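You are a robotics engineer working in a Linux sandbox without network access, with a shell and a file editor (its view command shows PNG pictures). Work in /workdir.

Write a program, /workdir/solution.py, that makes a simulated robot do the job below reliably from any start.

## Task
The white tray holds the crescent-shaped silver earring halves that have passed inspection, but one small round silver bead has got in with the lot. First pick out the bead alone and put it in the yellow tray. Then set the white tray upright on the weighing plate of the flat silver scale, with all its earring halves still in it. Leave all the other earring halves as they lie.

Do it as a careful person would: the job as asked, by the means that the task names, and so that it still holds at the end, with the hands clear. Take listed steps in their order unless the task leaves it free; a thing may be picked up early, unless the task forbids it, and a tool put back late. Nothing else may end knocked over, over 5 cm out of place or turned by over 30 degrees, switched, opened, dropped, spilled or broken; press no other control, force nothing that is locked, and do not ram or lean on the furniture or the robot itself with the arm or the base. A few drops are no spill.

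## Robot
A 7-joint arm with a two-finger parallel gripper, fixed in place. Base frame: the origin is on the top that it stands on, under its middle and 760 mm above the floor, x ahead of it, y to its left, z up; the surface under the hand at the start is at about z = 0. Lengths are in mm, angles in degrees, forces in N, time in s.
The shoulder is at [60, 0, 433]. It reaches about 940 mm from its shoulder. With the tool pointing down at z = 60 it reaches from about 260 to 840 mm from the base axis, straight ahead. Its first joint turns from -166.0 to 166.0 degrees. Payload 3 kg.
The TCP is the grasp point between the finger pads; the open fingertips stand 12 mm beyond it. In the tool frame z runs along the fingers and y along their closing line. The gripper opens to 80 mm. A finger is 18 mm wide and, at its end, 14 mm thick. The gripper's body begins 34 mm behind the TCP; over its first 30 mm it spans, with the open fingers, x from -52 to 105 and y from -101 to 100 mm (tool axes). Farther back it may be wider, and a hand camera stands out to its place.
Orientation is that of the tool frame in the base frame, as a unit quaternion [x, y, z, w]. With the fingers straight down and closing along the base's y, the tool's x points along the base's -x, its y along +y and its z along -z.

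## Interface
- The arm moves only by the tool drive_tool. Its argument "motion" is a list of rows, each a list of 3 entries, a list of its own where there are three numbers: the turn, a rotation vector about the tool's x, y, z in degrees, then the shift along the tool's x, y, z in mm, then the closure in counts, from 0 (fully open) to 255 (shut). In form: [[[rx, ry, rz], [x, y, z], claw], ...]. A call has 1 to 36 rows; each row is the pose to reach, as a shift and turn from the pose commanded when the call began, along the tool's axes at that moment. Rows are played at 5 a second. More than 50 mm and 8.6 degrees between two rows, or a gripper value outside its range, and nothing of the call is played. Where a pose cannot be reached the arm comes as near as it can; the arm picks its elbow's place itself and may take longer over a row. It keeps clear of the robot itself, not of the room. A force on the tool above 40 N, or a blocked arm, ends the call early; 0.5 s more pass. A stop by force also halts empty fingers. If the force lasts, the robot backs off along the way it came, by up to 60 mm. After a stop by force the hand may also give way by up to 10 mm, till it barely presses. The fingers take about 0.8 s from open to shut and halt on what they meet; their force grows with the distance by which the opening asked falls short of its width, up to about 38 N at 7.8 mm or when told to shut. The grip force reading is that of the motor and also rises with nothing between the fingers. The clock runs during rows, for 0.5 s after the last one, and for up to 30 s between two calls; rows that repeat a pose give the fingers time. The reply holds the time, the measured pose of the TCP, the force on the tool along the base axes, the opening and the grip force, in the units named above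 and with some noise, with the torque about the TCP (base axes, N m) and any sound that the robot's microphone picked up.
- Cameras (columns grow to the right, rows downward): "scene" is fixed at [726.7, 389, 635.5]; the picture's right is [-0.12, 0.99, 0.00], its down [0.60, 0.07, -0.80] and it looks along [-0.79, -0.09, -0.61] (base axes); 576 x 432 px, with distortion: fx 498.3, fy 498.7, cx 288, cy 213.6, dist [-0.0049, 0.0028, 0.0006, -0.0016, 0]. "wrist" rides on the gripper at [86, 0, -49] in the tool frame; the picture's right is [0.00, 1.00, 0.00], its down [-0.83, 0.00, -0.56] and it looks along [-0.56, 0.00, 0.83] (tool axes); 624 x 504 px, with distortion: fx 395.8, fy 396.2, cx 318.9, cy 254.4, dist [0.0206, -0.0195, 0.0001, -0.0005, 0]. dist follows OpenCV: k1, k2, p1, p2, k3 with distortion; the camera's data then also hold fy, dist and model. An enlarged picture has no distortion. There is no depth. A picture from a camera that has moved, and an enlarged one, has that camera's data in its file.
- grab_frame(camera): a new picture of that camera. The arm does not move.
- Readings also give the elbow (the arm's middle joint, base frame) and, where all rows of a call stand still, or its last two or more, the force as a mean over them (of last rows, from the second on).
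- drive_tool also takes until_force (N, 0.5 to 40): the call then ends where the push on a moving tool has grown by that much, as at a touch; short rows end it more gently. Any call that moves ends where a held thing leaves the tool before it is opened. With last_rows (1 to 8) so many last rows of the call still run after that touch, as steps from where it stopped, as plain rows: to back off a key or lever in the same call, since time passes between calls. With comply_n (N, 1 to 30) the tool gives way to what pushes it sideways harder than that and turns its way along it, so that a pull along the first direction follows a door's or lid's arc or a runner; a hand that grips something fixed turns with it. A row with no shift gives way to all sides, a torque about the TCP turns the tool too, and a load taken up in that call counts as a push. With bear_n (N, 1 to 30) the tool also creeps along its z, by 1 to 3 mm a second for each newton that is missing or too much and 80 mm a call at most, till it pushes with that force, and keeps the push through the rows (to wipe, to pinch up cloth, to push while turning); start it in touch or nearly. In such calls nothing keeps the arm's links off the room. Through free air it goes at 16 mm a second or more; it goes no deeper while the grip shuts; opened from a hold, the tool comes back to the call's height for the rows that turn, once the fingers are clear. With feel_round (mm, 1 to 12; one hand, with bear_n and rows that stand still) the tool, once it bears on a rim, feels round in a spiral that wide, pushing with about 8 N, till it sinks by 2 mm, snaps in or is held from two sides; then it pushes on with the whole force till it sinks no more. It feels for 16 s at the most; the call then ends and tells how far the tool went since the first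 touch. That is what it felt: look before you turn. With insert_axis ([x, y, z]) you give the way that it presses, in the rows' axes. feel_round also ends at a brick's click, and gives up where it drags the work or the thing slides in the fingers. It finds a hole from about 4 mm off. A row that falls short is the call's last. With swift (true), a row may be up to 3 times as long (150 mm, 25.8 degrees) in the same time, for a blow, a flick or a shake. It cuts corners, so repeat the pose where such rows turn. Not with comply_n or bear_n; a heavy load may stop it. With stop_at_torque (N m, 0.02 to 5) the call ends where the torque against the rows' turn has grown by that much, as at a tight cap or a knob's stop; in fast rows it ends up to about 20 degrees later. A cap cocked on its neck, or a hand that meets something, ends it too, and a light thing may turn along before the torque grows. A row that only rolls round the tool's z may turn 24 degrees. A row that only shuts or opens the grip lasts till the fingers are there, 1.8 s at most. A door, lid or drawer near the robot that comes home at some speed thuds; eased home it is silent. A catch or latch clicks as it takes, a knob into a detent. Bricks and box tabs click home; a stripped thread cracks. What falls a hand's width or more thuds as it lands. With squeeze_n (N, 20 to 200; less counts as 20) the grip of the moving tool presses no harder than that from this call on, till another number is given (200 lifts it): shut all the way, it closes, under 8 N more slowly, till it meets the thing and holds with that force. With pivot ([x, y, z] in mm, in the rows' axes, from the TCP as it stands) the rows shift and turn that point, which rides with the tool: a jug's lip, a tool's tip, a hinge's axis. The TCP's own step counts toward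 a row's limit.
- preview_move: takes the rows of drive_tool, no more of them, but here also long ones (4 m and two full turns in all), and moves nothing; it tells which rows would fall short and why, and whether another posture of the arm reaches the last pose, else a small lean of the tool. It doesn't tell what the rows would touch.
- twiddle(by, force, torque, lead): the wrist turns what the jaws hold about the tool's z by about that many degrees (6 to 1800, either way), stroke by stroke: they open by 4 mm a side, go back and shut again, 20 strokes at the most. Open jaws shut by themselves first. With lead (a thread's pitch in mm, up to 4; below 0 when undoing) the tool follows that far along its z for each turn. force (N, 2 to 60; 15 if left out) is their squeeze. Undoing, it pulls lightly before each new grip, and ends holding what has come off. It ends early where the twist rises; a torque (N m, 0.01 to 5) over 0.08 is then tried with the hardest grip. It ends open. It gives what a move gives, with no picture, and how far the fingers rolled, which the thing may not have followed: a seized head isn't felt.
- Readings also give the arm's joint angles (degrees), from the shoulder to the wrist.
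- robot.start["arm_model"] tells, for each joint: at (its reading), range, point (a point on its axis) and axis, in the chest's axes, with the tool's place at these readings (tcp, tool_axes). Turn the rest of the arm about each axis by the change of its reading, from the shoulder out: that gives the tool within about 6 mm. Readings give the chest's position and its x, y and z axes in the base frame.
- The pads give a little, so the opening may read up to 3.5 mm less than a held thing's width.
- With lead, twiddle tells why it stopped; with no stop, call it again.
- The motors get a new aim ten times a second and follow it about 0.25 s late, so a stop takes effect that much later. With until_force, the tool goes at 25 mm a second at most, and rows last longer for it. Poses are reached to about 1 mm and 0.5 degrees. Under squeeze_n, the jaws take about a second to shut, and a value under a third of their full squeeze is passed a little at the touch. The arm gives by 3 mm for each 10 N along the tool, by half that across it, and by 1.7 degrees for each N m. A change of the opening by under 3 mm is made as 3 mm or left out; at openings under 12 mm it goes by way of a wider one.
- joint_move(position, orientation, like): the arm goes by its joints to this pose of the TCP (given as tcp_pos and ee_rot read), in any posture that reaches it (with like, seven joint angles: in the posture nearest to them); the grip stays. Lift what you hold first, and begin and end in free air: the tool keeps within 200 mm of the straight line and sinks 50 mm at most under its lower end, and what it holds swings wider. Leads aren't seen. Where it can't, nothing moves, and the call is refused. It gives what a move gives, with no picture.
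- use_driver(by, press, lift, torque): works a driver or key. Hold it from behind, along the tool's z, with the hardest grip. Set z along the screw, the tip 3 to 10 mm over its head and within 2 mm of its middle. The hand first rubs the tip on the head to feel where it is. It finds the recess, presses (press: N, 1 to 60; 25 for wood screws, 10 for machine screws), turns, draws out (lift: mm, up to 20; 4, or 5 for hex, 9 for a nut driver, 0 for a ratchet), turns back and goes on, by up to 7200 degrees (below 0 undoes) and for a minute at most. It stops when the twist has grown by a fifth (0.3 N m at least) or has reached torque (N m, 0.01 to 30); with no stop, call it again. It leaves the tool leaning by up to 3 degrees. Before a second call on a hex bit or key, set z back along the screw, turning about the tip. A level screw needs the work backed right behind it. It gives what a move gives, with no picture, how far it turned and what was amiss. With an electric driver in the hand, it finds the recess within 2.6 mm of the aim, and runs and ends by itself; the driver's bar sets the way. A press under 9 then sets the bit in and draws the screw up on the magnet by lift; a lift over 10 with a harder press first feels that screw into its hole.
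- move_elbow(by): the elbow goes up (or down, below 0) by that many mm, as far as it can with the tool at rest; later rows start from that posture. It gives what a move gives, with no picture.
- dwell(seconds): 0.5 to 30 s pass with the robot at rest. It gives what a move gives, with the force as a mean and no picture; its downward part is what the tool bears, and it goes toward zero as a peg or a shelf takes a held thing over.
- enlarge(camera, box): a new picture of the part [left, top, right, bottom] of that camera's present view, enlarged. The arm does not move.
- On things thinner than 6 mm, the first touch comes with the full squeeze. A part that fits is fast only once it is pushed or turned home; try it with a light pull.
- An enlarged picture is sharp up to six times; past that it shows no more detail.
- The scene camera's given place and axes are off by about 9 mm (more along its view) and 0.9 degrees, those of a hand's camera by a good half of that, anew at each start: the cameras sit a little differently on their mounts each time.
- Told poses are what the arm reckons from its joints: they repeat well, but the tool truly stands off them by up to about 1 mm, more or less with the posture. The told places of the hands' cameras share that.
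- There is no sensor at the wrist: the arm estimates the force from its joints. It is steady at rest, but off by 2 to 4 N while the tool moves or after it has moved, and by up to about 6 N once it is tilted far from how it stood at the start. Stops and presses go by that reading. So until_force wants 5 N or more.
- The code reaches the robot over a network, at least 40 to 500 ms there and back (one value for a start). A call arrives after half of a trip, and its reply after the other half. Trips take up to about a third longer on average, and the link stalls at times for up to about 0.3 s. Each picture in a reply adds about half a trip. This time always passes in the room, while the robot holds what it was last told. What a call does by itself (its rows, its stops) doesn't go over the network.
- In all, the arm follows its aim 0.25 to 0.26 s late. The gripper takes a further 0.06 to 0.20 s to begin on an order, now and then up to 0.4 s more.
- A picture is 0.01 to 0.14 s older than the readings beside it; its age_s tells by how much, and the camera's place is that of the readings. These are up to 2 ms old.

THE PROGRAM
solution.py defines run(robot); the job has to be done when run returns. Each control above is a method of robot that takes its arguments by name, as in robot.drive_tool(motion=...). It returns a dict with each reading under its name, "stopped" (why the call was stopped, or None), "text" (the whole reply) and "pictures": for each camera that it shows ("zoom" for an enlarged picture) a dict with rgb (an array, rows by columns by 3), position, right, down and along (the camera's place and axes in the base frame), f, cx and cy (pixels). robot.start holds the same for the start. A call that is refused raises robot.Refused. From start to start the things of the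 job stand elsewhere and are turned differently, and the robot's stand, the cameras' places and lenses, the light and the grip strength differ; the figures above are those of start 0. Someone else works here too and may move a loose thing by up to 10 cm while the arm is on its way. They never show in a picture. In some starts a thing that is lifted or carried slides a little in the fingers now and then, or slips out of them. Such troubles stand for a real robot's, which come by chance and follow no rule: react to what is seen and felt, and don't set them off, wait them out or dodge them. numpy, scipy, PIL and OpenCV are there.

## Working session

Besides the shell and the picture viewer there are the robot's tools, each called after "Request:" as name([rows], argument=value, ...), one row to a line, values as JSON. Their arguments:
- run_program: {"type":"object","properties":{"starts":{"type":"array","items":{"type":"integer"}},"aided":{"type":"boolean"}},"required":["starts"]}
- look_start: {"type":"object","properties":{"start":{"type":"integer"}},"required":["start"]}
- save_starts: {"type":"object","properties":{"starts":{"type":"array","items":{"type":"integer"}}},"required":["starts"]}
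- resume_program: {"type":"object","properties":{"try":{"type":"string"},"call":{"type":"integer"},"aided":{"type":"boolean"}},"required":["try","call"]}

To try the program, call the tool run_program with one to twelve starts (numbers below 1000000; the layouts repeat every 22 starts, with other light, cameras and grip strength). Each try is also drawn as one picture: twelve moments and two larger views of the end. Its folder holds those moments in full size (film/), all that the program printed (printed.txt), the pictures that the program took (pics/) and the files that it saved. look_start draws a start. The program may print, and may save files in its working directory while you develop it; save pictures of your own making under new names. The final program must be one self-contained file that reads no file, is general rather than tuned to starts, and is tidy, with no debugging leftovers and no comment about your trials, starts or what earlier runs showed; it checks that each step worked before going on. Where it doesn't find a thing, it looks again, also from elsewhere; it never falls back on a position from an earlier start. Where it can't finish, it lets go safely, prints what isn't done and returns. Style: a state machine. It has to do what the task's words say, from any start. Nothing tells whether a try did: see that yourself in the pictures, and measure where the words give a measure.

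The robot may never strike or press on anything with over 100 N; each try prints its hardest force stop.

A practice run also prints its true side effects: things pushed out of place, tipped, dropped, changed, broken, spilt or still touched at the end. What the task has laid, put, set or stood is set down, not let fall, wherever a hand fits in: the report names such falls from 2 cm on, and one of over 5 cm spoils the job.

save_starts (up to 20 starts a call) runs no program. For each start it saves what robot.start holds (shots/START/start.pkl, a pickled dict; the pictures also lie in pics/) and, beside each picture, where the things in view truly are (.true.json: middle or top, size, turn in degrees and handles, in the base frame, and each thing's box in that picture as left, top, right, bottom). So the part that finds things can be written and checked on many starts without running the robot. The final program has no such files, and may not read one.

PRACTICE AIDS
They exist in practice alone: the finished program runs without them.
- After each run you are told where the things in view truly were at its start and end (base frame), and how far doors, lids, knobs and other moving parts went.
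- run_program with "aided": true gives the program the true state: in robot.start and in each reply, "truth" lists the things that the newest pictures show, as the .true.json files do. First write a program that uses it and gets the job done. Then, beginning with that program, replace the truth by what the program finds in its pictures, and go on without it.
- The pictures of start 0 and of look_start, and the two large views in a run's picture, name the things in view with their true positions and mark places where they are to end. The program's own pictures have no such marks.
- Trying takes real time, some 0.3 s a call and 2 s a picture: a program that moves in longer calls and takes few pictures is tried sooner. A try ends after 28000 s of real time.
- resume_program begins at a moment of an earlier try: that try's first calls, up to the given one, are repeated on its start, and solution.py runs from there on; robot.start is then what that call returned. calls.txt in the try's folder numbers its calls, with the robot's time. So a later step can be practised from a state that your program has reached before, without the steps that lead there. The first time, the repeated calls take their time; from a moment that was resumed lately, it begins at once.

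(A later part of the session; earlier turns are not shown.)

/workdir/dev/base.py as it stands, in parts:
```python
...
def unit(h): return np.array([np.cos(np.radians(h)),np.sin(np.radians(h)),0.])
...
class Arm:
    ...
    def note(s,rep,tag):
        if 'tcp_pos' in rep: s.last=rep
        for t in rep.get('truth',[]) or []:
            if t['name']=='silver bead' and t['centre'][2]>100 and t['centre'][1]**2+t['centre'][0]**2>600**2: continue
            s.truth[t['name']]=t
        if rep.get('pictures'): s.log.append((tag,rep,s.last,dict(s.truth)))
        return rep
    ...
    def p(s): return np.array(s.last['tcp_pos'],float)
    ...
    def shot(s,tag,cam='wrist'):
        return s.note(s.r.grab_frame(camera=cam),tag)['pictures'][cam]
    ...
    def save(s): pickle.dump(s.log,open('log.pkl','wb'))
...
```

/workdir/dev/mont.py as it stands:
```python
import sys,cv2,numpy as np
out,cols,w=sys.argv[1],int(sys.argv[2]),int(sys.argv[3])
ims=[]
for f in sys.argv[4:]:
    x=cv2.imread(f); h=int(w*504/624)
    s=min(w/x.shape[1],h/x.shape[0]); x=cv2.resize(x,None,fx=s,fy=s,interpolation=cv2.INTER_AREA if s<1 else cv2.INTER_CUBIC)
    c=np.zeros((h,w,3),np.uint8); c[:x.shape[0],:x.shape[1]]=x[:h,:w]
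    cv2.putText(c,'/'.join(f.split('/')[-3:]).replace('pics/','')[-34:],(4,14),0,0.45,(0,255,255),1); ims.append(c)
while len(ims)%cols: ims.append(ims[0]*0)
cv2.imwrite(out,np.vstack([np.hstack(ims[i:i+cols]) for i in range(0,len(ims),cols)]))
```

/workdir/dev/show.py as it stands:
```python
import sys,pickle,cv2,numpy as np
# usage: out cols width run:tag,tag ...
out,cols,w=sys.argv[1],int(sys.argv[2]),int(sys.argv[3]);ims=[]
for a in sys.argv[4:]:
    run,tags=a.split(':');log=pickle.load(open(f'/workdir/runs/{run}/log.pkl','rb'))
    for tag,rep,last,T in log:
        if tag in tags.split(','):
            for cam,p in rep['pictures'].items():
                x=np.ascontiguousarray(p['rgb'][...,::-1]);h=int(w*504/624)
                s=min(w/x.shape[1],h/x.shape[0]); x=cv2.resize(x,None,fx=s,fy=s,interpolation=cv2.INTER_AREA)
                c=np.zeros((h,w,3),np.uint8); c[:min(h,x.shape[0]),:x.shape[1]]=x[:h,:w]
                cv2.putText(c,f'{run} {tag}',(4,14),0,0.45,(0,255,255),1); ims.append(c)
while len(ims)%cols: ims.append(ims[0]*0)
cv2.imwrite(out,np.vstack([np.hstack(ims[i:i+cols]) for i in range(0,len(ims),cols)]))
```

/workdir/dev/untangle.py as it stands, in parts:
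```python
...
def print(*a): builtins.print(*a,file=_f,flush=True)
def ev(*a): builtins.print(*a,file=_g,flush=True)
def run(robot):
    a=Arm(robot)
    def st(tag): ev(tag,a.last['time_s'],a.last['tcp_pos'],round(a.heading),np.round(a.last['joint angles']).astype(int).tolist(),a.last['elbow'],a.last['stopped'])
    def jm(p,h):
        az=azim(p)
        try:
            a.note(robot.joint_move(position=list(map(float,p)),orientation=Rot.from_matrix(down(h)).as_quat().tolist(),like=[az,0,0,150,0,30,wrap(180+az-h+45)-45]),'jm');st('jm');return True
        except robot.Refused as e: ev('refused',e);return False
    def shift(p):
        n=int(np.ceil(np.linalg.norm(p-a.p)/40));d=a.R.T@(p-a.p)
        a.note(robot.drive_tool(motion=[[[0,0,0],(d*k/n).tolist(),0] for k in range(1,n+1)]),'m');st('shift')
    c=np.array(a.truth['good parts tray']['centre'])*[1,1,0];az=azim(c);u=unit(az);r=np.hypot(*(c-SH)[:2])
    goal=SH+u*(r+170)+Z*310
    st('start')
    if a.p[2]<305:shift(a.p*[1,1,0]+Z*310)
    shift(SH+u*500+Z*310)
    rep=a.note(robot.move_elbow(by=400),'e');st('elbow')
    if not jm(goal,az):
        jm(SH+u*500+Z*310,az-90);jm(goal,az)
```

Request:
run_program(starts=[23,88,177], aided=true)

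```text
start 23: the program ran to its end; ended at 5 s after 6 calls; force stops 0; side effects: none; picture: runs/023_start23/film.png
truly, at the start (base frame, mm): silver bead middle [62.0, 318.0, 9.0], turned 90.0 degrees; bent parts tray middle [68.0, 484.0, 10.0], turned -85.0 degrees; good parts tray middle [65.0, 315.0, 10.0], turned 93.0 degrees; bench scale pan top [247.0, 384.0, 18.0], turned 92.0 degrees; broken parts tray middle [-40.0, 315.0, 10.0], turned 86.0 degrees; set-aside earring half middle [38.0, 346.0, 5.0], turned -50.0 degrees; set-aside earring half middle [57.0, 275.0, 5.0], turned 160.0 degrees; set-aside earring half middle [80.0, 278.0, 5.0], turned 90.0 degrees; magnifying glass middle [-55.0, 520.0, 9.0], turned 105.0 degrees
truly, at the end (base frame, mm): silver bead middle [62.0, 318.0, 9.0], turned 90.0 degrees; bent parts tray middle [68.0, 484.0, 10.0], turned -85.0 degrees; good parts tray middle [65.0, 315.0, 10.0], turned 93.0 degrees; bench scale pan top [247.0, 384.0, 18.0], turned 92.0 degrees; broken parts tray middle [-40.0, 315.0, 10.0], turned 86.0 degrees; set-aside earring half middle [38.0, 346.0, 5.0], turned -50.0 degrees; set-aside earring half middle [57.0, 275.0, 5.0], turned 160.0 degrees; set-aside earring half middle [80.0, 278.0, 5.0], turned 90.0 degrees; magnifying glass middle [-55.0, 520.0, 9.0], turned 105.0 degrees; parts shovel middle [179.0, 579.0, 7.0], turned 22.0 degrees; bench scale middle [265.0, 385.0, 9.0], turned 92.0 degrees; lid middle [-45.0, 730.0, 51.0], turned 94.0 degrees

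start 88: the program ran to its end; ended at 9 s after 4 calls; force stops 0; side effects: none; picture: runs/023_start88/film.png
truly, at the start (base frame, mm): silver bead middle [62.0, 318.0, 9.0], turned 90.0 degrees; bent parts tray middle [83.0, 460.0, 10.0], turned 94.0 degrees; good parts tray middle [65.0, 315.0, 10.0], turned 93.0 degrees; bench scale pan top [247.0, 384.0, 18.0], turned 92.0 degrees; broken parts tray middle [-40.0, 315.0, 10.0], turned 86.0 degrees; set-aside earring half middle [38.0, 346.0, 5.0], turned -50.0 degrees; magnifying glass middle [-55.0, 520.0, 9.0], turned 105.0 degrees; set-aside earring half middle [57.0, 275.0, 5.0], turned 160.0 degrees; set-aside earring half middle [80.0, 278.0, 5.0], turned 90.0 degrees
truly, at the end (base frame, mm): silver bead middle [62.0, 318.0, 9.0], turned 90.0 degrees; bent parts tray middle [83.0, 460.0, 10.0], turned 94.0 degrees; good parts tray middle [65.0, 315.0, 10.0], turned 93.0 degrees; bench scale pan top [247.0, 384.0, 18.0], turned 92.0 degrees; magnifying glass middle [-55.0, 520.0, 9.0], turned 105.0 degrees; set-aside earring half middle [38.0, 346.0, 5.0], turned -50.0 degrees; parts shovel middle [179.0, 579.0, 7.0], turned 22.0 degrees; small parts chest middle [200.0, 746.0, 108.0], turned 0.0 degrees; broken parts tray middle [-40.0, 315.0, 10.0], turned 86.0 degrees; set-aside earring half middle [36.0, 287.0, 5.0], turned -120.0 degrees; set-aside earring half middle [80.0, 278.0, 5.0], turned 90.0 degrees; set-aside earring half middle [57.0, 275.0, 5.0], turned 160.0 degrees; bench scale middle [265.0, 385.0, 9.0], turned 92.0 degrees; steel weighing dish middle [325.0, 530.0, 15.0], turned 90.0 degrees; bench scale tare button middle [349.0, 443.0, 19.0],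 slid to -0.0 (shut 0.0, open 2.0); tweezers leaf middle [301.0, 269.0, 4.0], turned to -0.0 degrees (shut 0.0, open 6.0)
truly, parts that move: gold drawer slides from 0 (shut) to 105 (open) mm: 0 at the start, 0 to 0 on the way, 0 at the end; beads drawer slides from 0 (shut) to 105 (open) mm: 0 at the start, 0 to 0 on the way, 0 at the end; plated drawer slides from 0 (shut) to 105 (open) mm: 0 at the start, 0 to 0 on the way, 0 at the end; black drawer slides from 0 (shut) to 105 (open) mm: 0 at the start, 0 to 0 on the way, 0 at the end; bench scale tare button slides from 0 (shut) to 2 (open) mm: -0 at the start, -0 to -0 on the way, -0 at the end; tweezers leaf turns from 0 (shut) to 6 (open) degrees: -0 at the start, -0 to -0 on the way, -0 at the end

start 177: the program ran to its end; ended at 6 s after 6 calls; force stops 0; side effects: none; picture: runs/023_start177/film.png
truly, at the start (base frame, mm): silver bead middle [62.0, 318.0, 9.0], turned 90.0 degrees; bent parts tray middle [68.0, 484.0, 10.0], turned -85.0 degrees; good parts tray middle [65.0, 315.0, 10.0], turned 93.0 degrees; bench scale pan top [247.0, 384.0, 18.0], turned 92.0 degrees; magnifying glass middle [-55.0, 520.0, 9.0], turned 105.0 degrees; broken parts tray middle [-40.0, 315.0, 10.0], turned 86.0 degrees; lid middle [-45.0, 730.0, 51.0], turned 94.0 degrees; packing box middle [-45.0, 730.0, 26.0], turned 94.0 degrees
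truly, at the end (base frame, mm): silver bead middle [62.0, 318.0, 9.0], turned 90.0 degrees; bent parts tray middle [68.0, 484.0, 10.0], turned -85.0 degrees; good parts tray middle [65.0, 315.0, 10.0], turned 93.0 degrees; bench scale pan top [247.0, 384.0, 18.0], turned 92.0 degrees; recast drawer middle [105.0, 742.0, 178.0], slid to 0.0 (shut 0.0, open 105.0); samples drawer middle [105.0, 742.0, 126.0], slid to 0.0 (shut 0.0, open 105.0); magnifying glass middle [-55.0, 520.0, 9.0], turned 105.0 degrees; bent drawer middle [200.0, 742.0, 178.0], slid to 0.0 (shut 0.0, open 105.0); set-aside earring half middle [38.0, 346.0, 5.0], turned -50.0 degrees; gold drawer middle [105.0, 742.0, 74.0], slid to 0.0 (shut 0.0, open 105.0); parts shovel middle [179.0, 579.0, 7.0], turned 22.0 degrees; beads drawer middle [200.0, 742.0, 126.0], slid to 0.0 (shut 0.0, open 105.0); lid middle [-45.0, 730.0, 51.0], turned 94.0 degrees; broken parts tray middle [-40.0, 315.0, 10.0], turned 86.0 degrees; small parts chest middle [200.0, 746.0, 108.0], turned 0.0 degrees; set-aside earring half middle [36.0, 287.0, 5.0], turned -120.0 degrees
truly, parts that move: recast drawer slides from 0 (shut) to 105 (open) mm: 0 at the start, 0 to 0 on the way, 0 at the end; samples drawer slides from 0 (shut) to 105 (open) mm: 0 at the start, 0 to 0 on the way, 0 at the end; bent drawer slides from 0 (shut) to 105 (open) mm: 0 at the start, 0 to 0 on the way, 0 at the end; gold drawer slides from 0 (shut) to 105 (open) mm: 0 at the start, 0 to 0 on the way, 0 at the end; beads drawer slides from 0 (shut) to 105 (open) mm: 0 at the start, 0 to 0 on the way, 0 at the end
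```

```bash
cd /workdir && for s in 23 88 177; do echo == $s; cut -c1-200 runs/022_start$s/ev.txt; done
```

```text
== 23
== 88
== 177cut: runs/022_start23/ev.txt: No such file or directory
cut: runs/022_start88/ev.txt: No such file or directory
cut: runs/022_start177/ev.txt: No such file or directory
```

```bash
cd /workdir && for s in 23 88 177; do echo == $s; cut -c1-200 runs/023_start$s/ev.txt; done
```

```text
== 23
start 0.0 [-91.0, 323.2, 281.8] 180 [48, -49, 74, 158, 59, 58, 73] [-147.0, -114.0, 657.8] None
shift 0.8 [-90.4, 323.4, 310.4] -180 [51, -51, 68, 157, 55, 62, 75] [-142.9, -129.0, 654.0] None
shift 3.0 [-43.6, 374.4, 310.1] -180 [23, -86, 76, 149, 76, 94, 53] [-259.9, -50.1, 474.1] None
elbow 4.0 [-43.8, 374.2, 310.1] 180 [23, -86, 76, 149, 76, 94, 53] [-259.9, -50.9, 473.7] None
refused it found no way there; nothing moved
refused it found no way there; nothing moved
refused it found no way there; nothing moved
== 88
start 0.0 [-145.7, 347.6, 291.6] -180 [20, 61, 99, 148, -67, 70, -193] [286.1, 169.9, 597.0] None
shift 0.8 [-145.3, 347.4, 309.9] 180 [19, 62, 102, 148, -64, 72, -194] [287.9, 164.0, 598.9] None
shift 2.6 [-9.5, 445.3, 310.5] 180 [14, 99, 104, 138, -86, 106, -209] [348.0, 152.2, 404.9] None
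elbow 3.6 [-9.9, 445.2, 310.6] 180 [14, 99, 104, 138, -86, 106, -209] [348.0, 152.2, 404.9] None
jm 8.9 [67.9, 485.6, 309.5] 89 [71, 0, 18, 139, 0, 41, -180] [61.2, 81.0, 749.1] None
== 177
start 0.0 [-271.8, 489.9, 252.7] -180 [8, -54, 107, 114, 61, 63, 87] [-219.9, 37.9, 598.0] None
shift 1.1 [-270.9, 489.8, 309.8] -180 [12, -51, 101, 113, 56, 68, 89] [-206.1, 28.2, 620.0] None
shift 3.8 [31.7, 498.5, 311.1] -180 [-5, -84, 80, 129, 80, 94, 45] [-244.1, 108.9, 479.1] None
elbow 4.9 [31.2, 498.5, 311.0] -180 [-5, -84, 80, 129, 80, 94, 45] [-244.1, 108.9, 479.1] None
refused it found no way there; nothing moved
refused it found no way there; nothing moved
refused it found no way there; nothing moved
```

```bash
cd /workdir && ls runs/023_start177/film runs/023_start23/film; cat runs/023_start177/calls.txt; python3 dev/mont.py /tmp/a.png 3 520 $(ls runs/023_start177/film/*|head -1) $(ls runs/023_start177/film/*|tail -1) shots/177/pics/000_scene.png $(ls runs/023_start23/film/*|head -1) $(ls runs/023_start23/film/*|tail -1) shots/88/pics/000_scene.png; python3 -c "
import pickle
for s in (23,177,88,0):
    d=pickle.load(open(f'shots/{s}/start.pkl','rb'));print(d['pictures']['scene']['position'],d['arm_model']['range'])"
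```

```text
runs/023_start177/film:
00_0s.png
01_0s.png
02_0s.png
03_5s.png
04_5s.png
05_5s.png
06_5s.png
07_5s.png
08_5s.png
09_6s.png
10_6s.png
11_6s.png

runs/023_start23/film:
00_0s.png
01_0s.png
02_0s.png
03_0s.png
04_0s.png
05_0s.png
06_5s.png
07_5s.png
08_5s.png
09_5s.png
10_5s.png
11_5s.png
1 1.1 s drive_tool
2 3.8 s drive_tool
3 4.9 s move_elbow
[298.6 811.3 683.2] [[-164.0, 164.0], [-99.0, 99.0], [-164.0, 164.0], [6.0, 174.0], [-164.0, 164.0], [-33.0, 179.0], [-209.0, 119.0]]
[419.8 562.1 816.4] [[-164.0, 164.0], [-99.0, 99.0], [-164.0, 164.0], [6.0, 174.0], [-164.0, 164.0], [-33.0, 179.0], [-209.0, 119.0]]
[200.1 879.3 589.1] [[-164.0, 164.0], [-99.0, 99.0], [-164.0, 164.0], [6.0, 174.0], [-164.0, 164.0], [-33.0, 179.0], [-209.0, 119.0]]
[726.7 389.  635.5] [[-164.0, 164.0], [-99.0, 99.0], [-164.0, 164.0], [6.0, 174.0], [-164.0, 164.0], [-33.0, 179.0], [-209.0, 119.0]]
```

View /tmp/a.png

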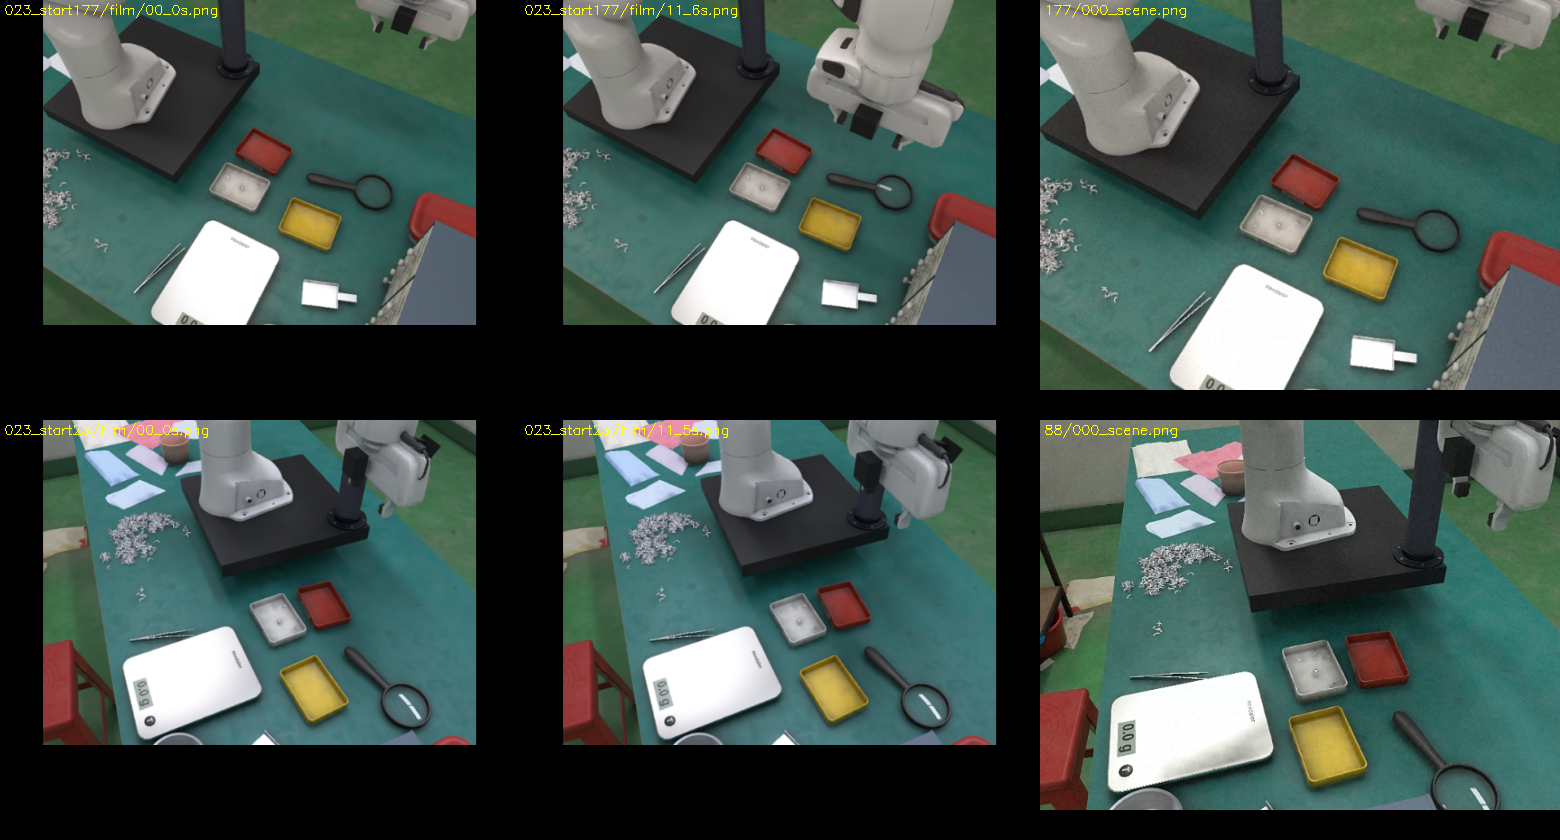

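```bash
cd /workdir && python3 - <<'EOF'
s=open('dev/untangle.py').read()
i=s.index("    if a.p[2]<305")
s=s[:i]+'''    def el(by):
        rep=a.note(robot.move_elbow(by=by),'e');st(f'elbow{by}');ev({k:v for k,v in rep.items() if k not in('truth','text','time_s','tcp_pos','ee_rot','contact_force','ft_torque','width','grip_force','joint angles','elbow','chest position','chest axes')})
    el(40);el(100);el(100)
    for z in (400,500,600):
        shift(a.p*[1,1,0]+Z*z);el(100)
        if jm(SH+u*480+Z*z,az): break
    else:
        for q in (SH+u*480+Z*600,SH+unit(az-40)*480+Z*500):
            shift(q);el(100)
            if jm(SH+u*480+Z*400,az): break
'''
open('dev/untangle2.py','w').write(s)
EOF
cat dev/base.py dev/untangle2.py > solution.py
```

```text
(no output)
```

Request:
run_program(starts=[23,177], aided=true)

```text
start 23: the program ran to its end; ended at 14 s after 18 calls; force stops 0; side effects: none; picture: runs/024_start23/film.png
truly, at the start (base frame, mm): silver bead middle [62.0, 318.0, 9.0], turned 90.0 degrees; bent parts tray middle [68.0, 484.0, 10.0], turned -85.0 degrees; good parts tray middle [65.0, 315.0, 10.0], turned 93.0 degrees; bench scale pan top [247.0, 384.0, 18.0], turned 92.0 degrees; broken parts tray middle [-40.0, 315.0, 10.0], turned 86.0 degrees; set-aside earring half middle [38.0, 346.0, 5.0], turned -50.0 degrees; set-aside earring half middle [57.0, 275.0, 5.0], turned 160.0 degrees; set-aside earring half middle [80.0, 278.0, 5.0], turned 90.0 degrees; magnifying glass middle [-55.0, 520.0, 9.0], turned 105.0 degrees
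truly, at the end (base frame, mm): silver bead middle [62.0, 318.0, 9.0], turned 90.0 degrees; bent parts tray middle [68.0, 484.0, 10.0], turned -85.0 degrees; good parts tray middle [65.0, 315.0, 10.0], turned 93.0 degrees; bench scale pan top [247.0, 384.0, 18.0], turned 92.0 degrees

start 177: the program ran to its end; ended at 18 s after 18 calls; force stops 0; side effects: none; picture: runs/024_start177/film.png
truly, at the start (base frame, mm): silver bead middle [62.0, 318.0, 9.0], turned 90.0 degrees; bent parts tray middle [68.0, 484.0, 10.0], turned -85.0 degrees; good parts tray middle [65.0, 315.0, 10.0], turned 93.0 degrees; bench scale pan top [247.0, 384.0, 18.0], turned 92.0 degrees; magnifying glass middle [-55.0, 520.0, 9.0], turned 105.0 degrees; broken parts tray middle [-40.0, 315.0, 10.0], turned 86.0 degrees; lid middle [-45.0, 730.0, 51.0], turned 94.0 degrees; packing box middle [-45.0, 730.0, 26.0], turned 94.0 degrees
truly, at the end (base frame, mm): silver bead middle [62.0, 318.0, 9.0], turned 90.0 degrees; bent parts tray middle [68.0, 484.0, 10.0], turned -85.0 degrees; good parts tray middle [65.0, 315.0, 10.0], turned 93.0 degrees; bench scale pan top [247.0, 384.0, 18.0], turned 92.0 degrees
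```

```bash
cd /workdir && for s in 23 177; do echo == $s; cut -c1-250 $(ls -d runs/*_start$s | tail -1)/ev.txt; done
```

```text
== 23
start 0.0 [-91.0, 323.2, 281.8] 180 [48, -49, 74, 158, 59, 58, 73] [-147.0, -114.0, 657.8] None
elbow40 0.9 [-90.9, 323.2, 281.8] 180 [48, -49, 74, 158, 59, 58, 73] [-147.0, -114.0, 657.8] None
{'stopped': None, 'out of reach, approached as far as the arm can': 'row 1', 'pictures': {}}
elbow100 1.9 [-90.9, 323.2, 281.8] 180 [48, -49, 74, 158, 59, 58, 73] [-147.0, -114.0, 657.8] None
{'stopped': None, 'out of reach, approached as far as the arm can': 'row 1', 'pictures': {}}
elbow100 2.9 [-90.9, 323.2, 281.8] 180 [48, -49, 74, 158, 59, 58, 73] [-147.0, -114.0, 657.8] None
{'stopped': None, 'out of reach, approached as far as the arm can': 'row 1', 'pictures': {}}
shift 4.2 [-90.4, 323.1, 400.0] 180 [49, -63, 57, 151, 49, 80, 74] [-163.0, -150.9, 618.1] None
elbow100 5.2 [-90.7, 323.1, 400.0] 180 [49, -63, 57, 151, 49, 80, 74] [-163.0, -150.9, 618.1] None
{'stopped': None, 'out of reach, approached as far as the arm can': 'row 1', 'pictures': {}}
refused it found no way there; nothing moved
shift 6.6 [-90.7, 323.4, 500.5] -180 [44, -65, 48, 139, 42, 94, 74] [-170.1, -140.1, 618.0] None
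elbow100 7.6 [-90.9, 323.2, 500.0] 180 [44, -65, 48, 139, 42, 94, 74] [-170.1, -140.1, 618.0] None
{'stopped': None, 'out of reach, approached as far as the arm can': 'row 1', 'pictures': {}}
refused it found no way there; nothing moved
shift 9.1 [-90.9, 323.2, 600.6] 180 [40, -60, 41, 124, 37, 105, 74] [-163.0, -114.9, 642.1] None
elbow100 10.1 [-90.7, 323.6, 600.0] 180 [40, -60, 41, 124, 37, 105, 74] [-162.8, -115.0, 643.0] None
{'stopped': None, 'out of reach, approached as far as the arm can': 'row 1', 'pictures': {}}
refused it found no way there; nothing moved
shift 11.2 [-71.2, 343.4, 600.1] -180 [36, -59, 43, 123, 37, 104, 71] [-165.7, -92.8, 649.0] None
elbow100 12.1 [-71.2, 343.0, 600.0] 180 [36, -59, 42, 123, 37, 104, 71] [-165.9, -94.1, 649.0] None
{'stopped': None, 'out of reach, approached as far as the arm can': 'row 1', 'pictures': {}}
refused it found no way there; nothing moved
shift 13.2 [-71.2, 343.0, 600.0] 180 [36, -59, 42, 123, 37, 104, 71] [-165.9, -94.1, 649.0] None
elbow100 14.2 [-71.2, 343.0, 600.0] 180 [36, -59, 42, 123, 37, 104, 71] [-165.9, -94.1, 649.0] None
{'stopped': None, 'out of reach, approached as far as the arm can': 'row 1', 'pictures': {}}
refused it found no way there; nothing moved
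== 177
start 0.0 [-271.8, 489.9, 252.7] -180 [8, -54, 107, 114, 61, 63, 87] [-219.9, 37.9, 598.0] None
elbow40 1.1 [-271.7, 489.8, 252.4] -180 [7, -52, 109, 114, 58, 61, 88] [-212.0, 44.0, 608.9] None
{'stopped': None, 'out of reach, approached as far as the arm can': 'row 1', 'pictures': {}}
elbow100 2.2 [-271.7, 489.9, 252.6] -180 [7, -52, 109, 114, 58, 61, 88] [-212.1, 43.0, 609.1] None
{'stopped': None, 'out of reach, approached as far as the arm can': 'row 1', 'pictures': {}}
elbow100 3.3 [-271.7, 489.9, 252.7] -180 [7, -52, 109, 114, 58, 61, 88] [-212.1, 43.0, 609.1] None
{'stopped': None, 'out of reach, approached as far as the arm can': 'row 1', 'pictures': {}}
shift 5.0 [-271.7, 489.8, 400.5] -180 [15, -47, 92, 108, 49, 76, 93] [-186.8, 19.0, 646.0] None
elbow100 6.1 [-271.3, 490.2, 400.0] -180 [15, -47, 92, 108, 49, 76, 92] [-186.9, 19.8, 645.8] None
{'stopped': None, 'out of reach, approached as far as the arm can': 'row 1', 'pictures': {}}
refused it found no way there; nothing moved
shift 7.8 [-271.0, 489.7, 500.3] -180 [14, -50, 82, 98, 49, 91, 93] [-187.2, 21.9, 645.9] None
elbow100 9.1 [-270.9, 489.9, 500.2] -180 [14, -50, 82, 98, 49, 91, 93] [-186.0, 22.0, 645.9] None
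{'stopped': None, 'out of reach, approached as far as the arm can': 'row 1', 'pictures': {}}
refused it found no way there; nothing moved
shift 10.8 [-270.8, 489.7, 600.2] -180 [6, -53, 73, 82, 54, 108, 92] [-186.1, 55.1, 641.1] None
elbow100 12.0 [-270.7, 489.9, 599.9] -180 [6, -53, 73, 82, 54, 108, 92] [-186.1, 55.1, 641.1] None
{'stopped': None, 'out of reach, approached as far as the arm can': 'row 1', 'pictures': {}}
refused it found no way there; nothing moved
shift 13.9 [-130.8, 485.6, 600.4] -180 [-4, -71, 55, 96, 64, 120, 67] [-218.1, 87.9, 581.0] None
elbow100 15.1 [-131.1, 485.7, 600.2] -180 [-4, -71, 55, 95, 64, 120, 67] [-218.1, 87.9, 581.0] None
{'stopped': None, 'out of reach, approached as far as the arm can': 'row 1', 'pictures': {}}
refused it found no way there; nothing moved
shift 16.4 [-130.5, 485.6, 599.6] -180 [-4, -71, 55, 96, 64, 120, 67] [-217.8, 87.1, 581.0] None
elbow100 17.5 [-130.3, 485.6, 599.6] -180 [-4, -71, 55, 96, 64, 120, 67] [-217.8, 87.1, 581.0] None
{'stopped': None, 'out of reach, approached as far as the arm can': 'row 1', 'pictures': {}}
refused it found no way there; nothing moved
```

```bash
cd /workdir && python3 - <<'EOF'
import pickle,numpy as np
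def ray(s,u,v):
    p=pickle.load(open(f'shots/{s}/start.pkl','rb'))['pictures']['scene']
    d=np.array(p['along'])+np.array(p['right'])*(u-p['cx'])/p['f']+np.array(p['down'])*(v-p['cy'])/p['f']
    return np.array(p['position']),d/np.linalg.norm(d)
R=[ray(177,260,86),ray(88,(1420-1040)*576/520,(555-420)*576/520),ray(0,238,152),ray(23,(347-43)*576/433,(520-420)*576/433)]
A=sum(np.eye(3)-np.outer(d,d) for o,d in R);b=sum((np.eye(3)-np.outer(d,d))@o for o,d in R);x=np.linalg.solve(A,b);print(x,[np.linalg.norm(np.cross(x-o,d)) for o,d in R])
for o,d in R: print(o+d*(100-o[2])/d[2])
EOF
python3 - <<'EOF'
import cv2,glob
for f in sorted(glob.glob('/workdir/runs/024_start23/*'))+sorted(glob.glob('/workdir/runs/024_start23/film/*'))[-2:]: print(f, cv2.imread(f).shape if f.endswith('png') else '')
EOF
```

```text
[-180.13808274  169.12491445  100.38182247] [np.float64(12.00133519258803), np.float64(15.401731660558163), np.float64(5.562281363662255), np.float64(9.578519753338627)]
[-165.01779595  171.88553211  100.        ]
[-198.67021819  164.81649703  100.        ]
[-173.60887529  174.5041032   100.        ]
[-181.77352438  155.35390632  100.        ]
/workdir/runs/024_start23/calls.txt 
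/workdir/runs/024_start23/dbg.txt 
/workdir/runs/024_start23/ev.txt 
/workdir/runs/024_start23/film 
/workdir/runs/024_start23/film.png (1000, 1280, 3)
/workdir/runs/024_start23/pics 
/workdir/runs/024_start23/printed.txt 
/workdir/runs/024_start23/solution.py 
/workdir/runs/024_start23/film/10_14s.png (400, 640, 3)
/workdir/runs/024_start23/film/11_14s.png (400, 640, 3)
```

View /workdir/runs/024_start23/film.png

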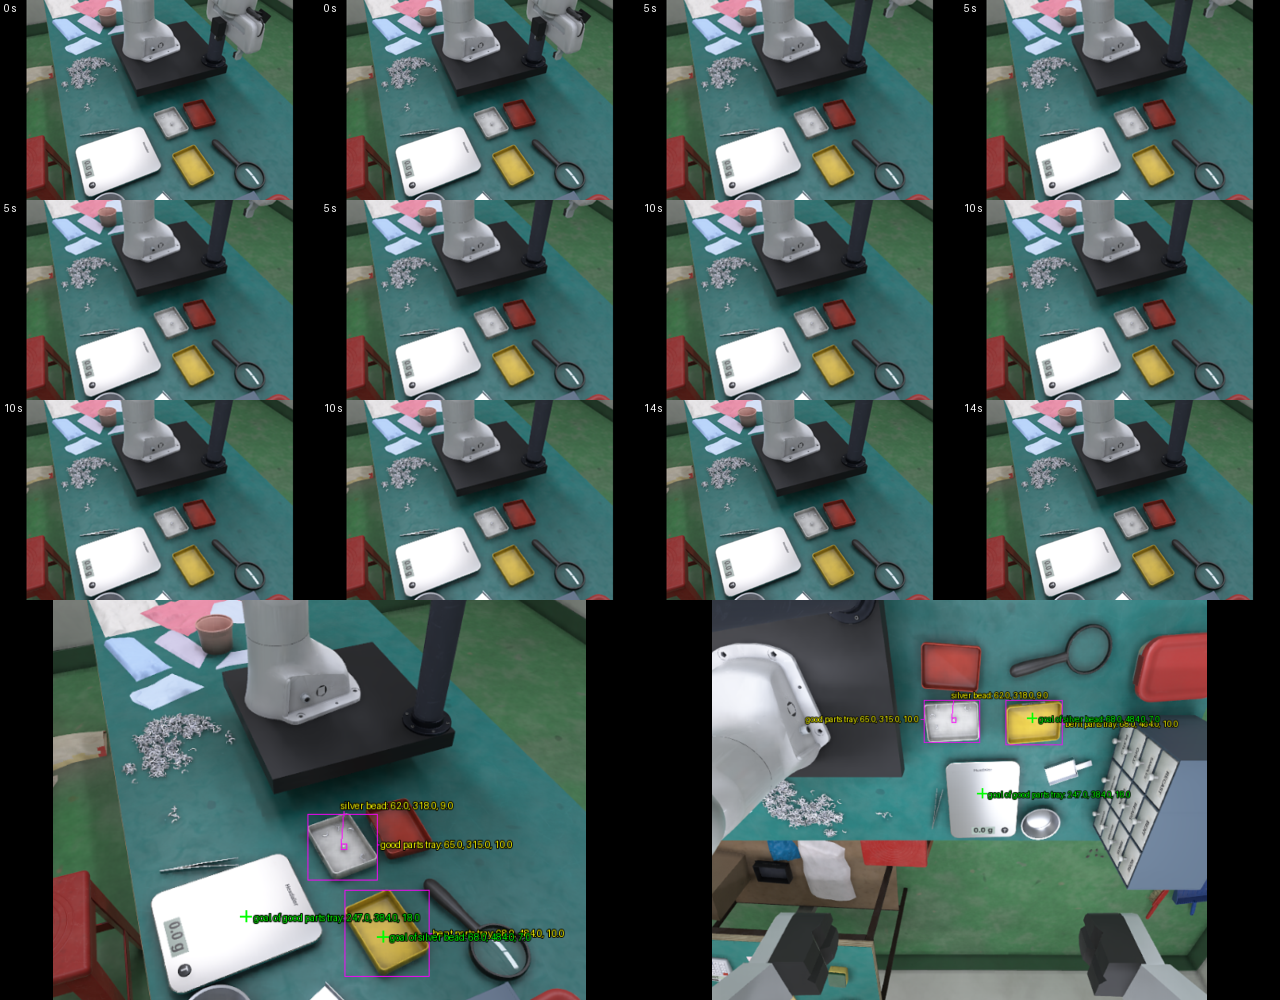

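```bash
cd /workdir && cat > dev/lookup.py <<'EOF'
def run(robot):
    a=Arm(robot)
    for p,t in (([560,250,650],[-150,150,650]),([500,450,700],[-150,150,700]),([250,600,700],[-150,150,700])):
        p=np.array(p,float);f=np.array(t)-p;f/=np.linalg.norm(f)
        for up in (1,-1):
            r=np.cross(f,Z*up);r/=np.linalg.norm(r);d=np.cross(f,r)
            C=np.stack([r,d,f],1);M=np.array([[0,1,0],[-.83,0,-.56],[-.56,0,.83]]).T
            R=Rot.from_matrix(C@M.T)
            try:
                a.note(robot.joint_move(position=p.tolist(),orientation=R.as_quat().tolist()),'j');a.shot('up');break
            except robot.Refused as e: pass
    a.save()
EOF
cat dev/base.py dev/lookup.py > solution.py
```

```text
(no output)
```

Request:
run_program(starts=[1])

```text
start 1: the program ran to its end; ended at 1 s after 6 calls; force stops 0; side effects: none; picture: runs/025_start1/film.png
truly, at the start (base frame, mm): silver bead middle [62.0, 318.0, 9.0], turned 90.0 degrees; bent parts tray middle [68.0, 484.0, 10.0], turned -85.0 degrees; good parts tray middle [65.0, 315.0, 10.0], turned 93.0 degrees; bench scale pan top [247.0, 384.0, 18.0], turned 92.0 degrees; recast drawer middle [105.0, 742.0, 178.0], slid to 0.0 (shut 0.0, open 105.0); samples drawer middle [105.0, 742.0, 126.0], slid to 0.0 (shut 0.0, open 105.0); bent drawer middle [200.0, 742.0, 178.0], slid to 0.0 (shut 0.0, open 105.0); silver bead middle [216.0, 709.0, 121.0], turned 90.0 degrees; parts shovel middle [179.0, 579.0, 7.0], turned 22.0 degrees; magnifying glass middle [-55.0, 520.0, 9.0], turned 105.0 degrees; set-aside earring half middle [39.0, 346.0, 5.0], turned -50.0 degrees; beads drawer middle [200.0, 742.0, 126.0], slid to 0.0 (shut 0.0, open 105.0); gold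 drawer middle [105.0, 742.0, 74.0], slid to 0.0 (shut 0.0, open 105.0); small parts chest middle [200.0, 746.0, 108.0], turned 0.0 degrees; black drawer middle [200.0, 742.0, 74.0], slid to 0.0 (shut 0.0, open 105.0); rose drawer middle [295.0, 742.0, 178.0], slid to 0.0 (shut 0.0, open 105.0)
truly, at the end (base frame, mm): silver bead middle [62.0, 318.0, 9.0], turned 90.0 degrees; bent parts tray middle [68.0, 484.0, 10.0], turned -85.0 degrees; good parts tray middle [65.0, 315.0, 10.0], turned 93.0 degrees; bench scale pan top [247.0, 384.0, 18.0], turned 92.0 degrees; recast drawer middle [105.0, 742.0, 178.0], slid to 0.0 (shut 0.0, open 105.0); samples drawer middle [105.0, 742.0, 126.0], slid to 0.0 (shut 0.0, open 105.0); bent drawer middle [200.0, 742.0, 178.0], slid to 0.0 (shut 0.0, open 105.0); silver bead middle [216.0, 709.0, 121.0], turned 90.0 degrees; parts shovel middle [179.0, 579.0, 7.0], turned 22.0 degrees; magnifying glass middle [-55.0, 520.0, 9.0], turned 105.0 degrees; set-aside earring half middle [39.0, 346.0, 5.0], turned -50.0 degrees; beads drawer middle [200.0, 742.0, 126.0], slid to 0.0 (shut 0.0, open 105.0); gold drawer middle [105.0, 742.0, 74.0], slid to 0.0 (shut 0.0, open 105.0); small parts chest middle [200.0, 746.0, 108.0], turned 0.0 degrees; black drawer middle [200.0, 742.0, 74.0], slid to 0.0 (shut 0.0, open 105.0); rose drawer middle [295.0, 742.0, 178.0], slid to 0.0 (shut 0.0, open 105.0)
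truly, parts that move: recast drawer slides from 0 (shut) to 105 (open) mm: 0 at the start, 0 to 0 on the way, 0 at the end; samples drawer slides from 0 (shut) to 105 (open) mm: 0 at the start, 0 to 0 on the way, 0 at the end; bent drawer slides from 0 (shut) to 105 (open) mm: 0 at the start, 0 to 0 on the way, 0 at the end; beads drawer slides from 0 (shut) to 105 (open) mm: 0 at the start, 0 to 0 on the way, 0 at the end; gold drawer slides from 0 (shut) to 105 (open) mm: 0 at the start, 0 to 0 on the way, 0 at the end; black drawer slides from 0 (shut) to 105 (open) mm: 0 at the start, 0 to 0 on the way, 0 at the end; rose drawer slides from 0 (shut) to 105 (open) mm: 0 at the start, 0 to 0 on the way, 0 at the end
```

```bash
cd /workdir && r=$(ls -d runs/*_start1 | tail -1); python3 dev/show.py /tmp/a.png 3 500 $(basename $r):up
```

```text
Traceback (most recent call last):
  File "/workdir/dev/show.py", line 14, in <module>
    cv2.imwrite(out,np.vstack([np.hstack(ims[i:i+cols]) for i in range(0,len(ims),cols)]))
                    ~~~~~~~~~^^^^^^^^^^^^^^^^^^^^^^^^^^^^^^^^^^^^^^^^^^^^^^^^^^^^^^^^^^^^
ValueError: need at least one array to concatenate
```

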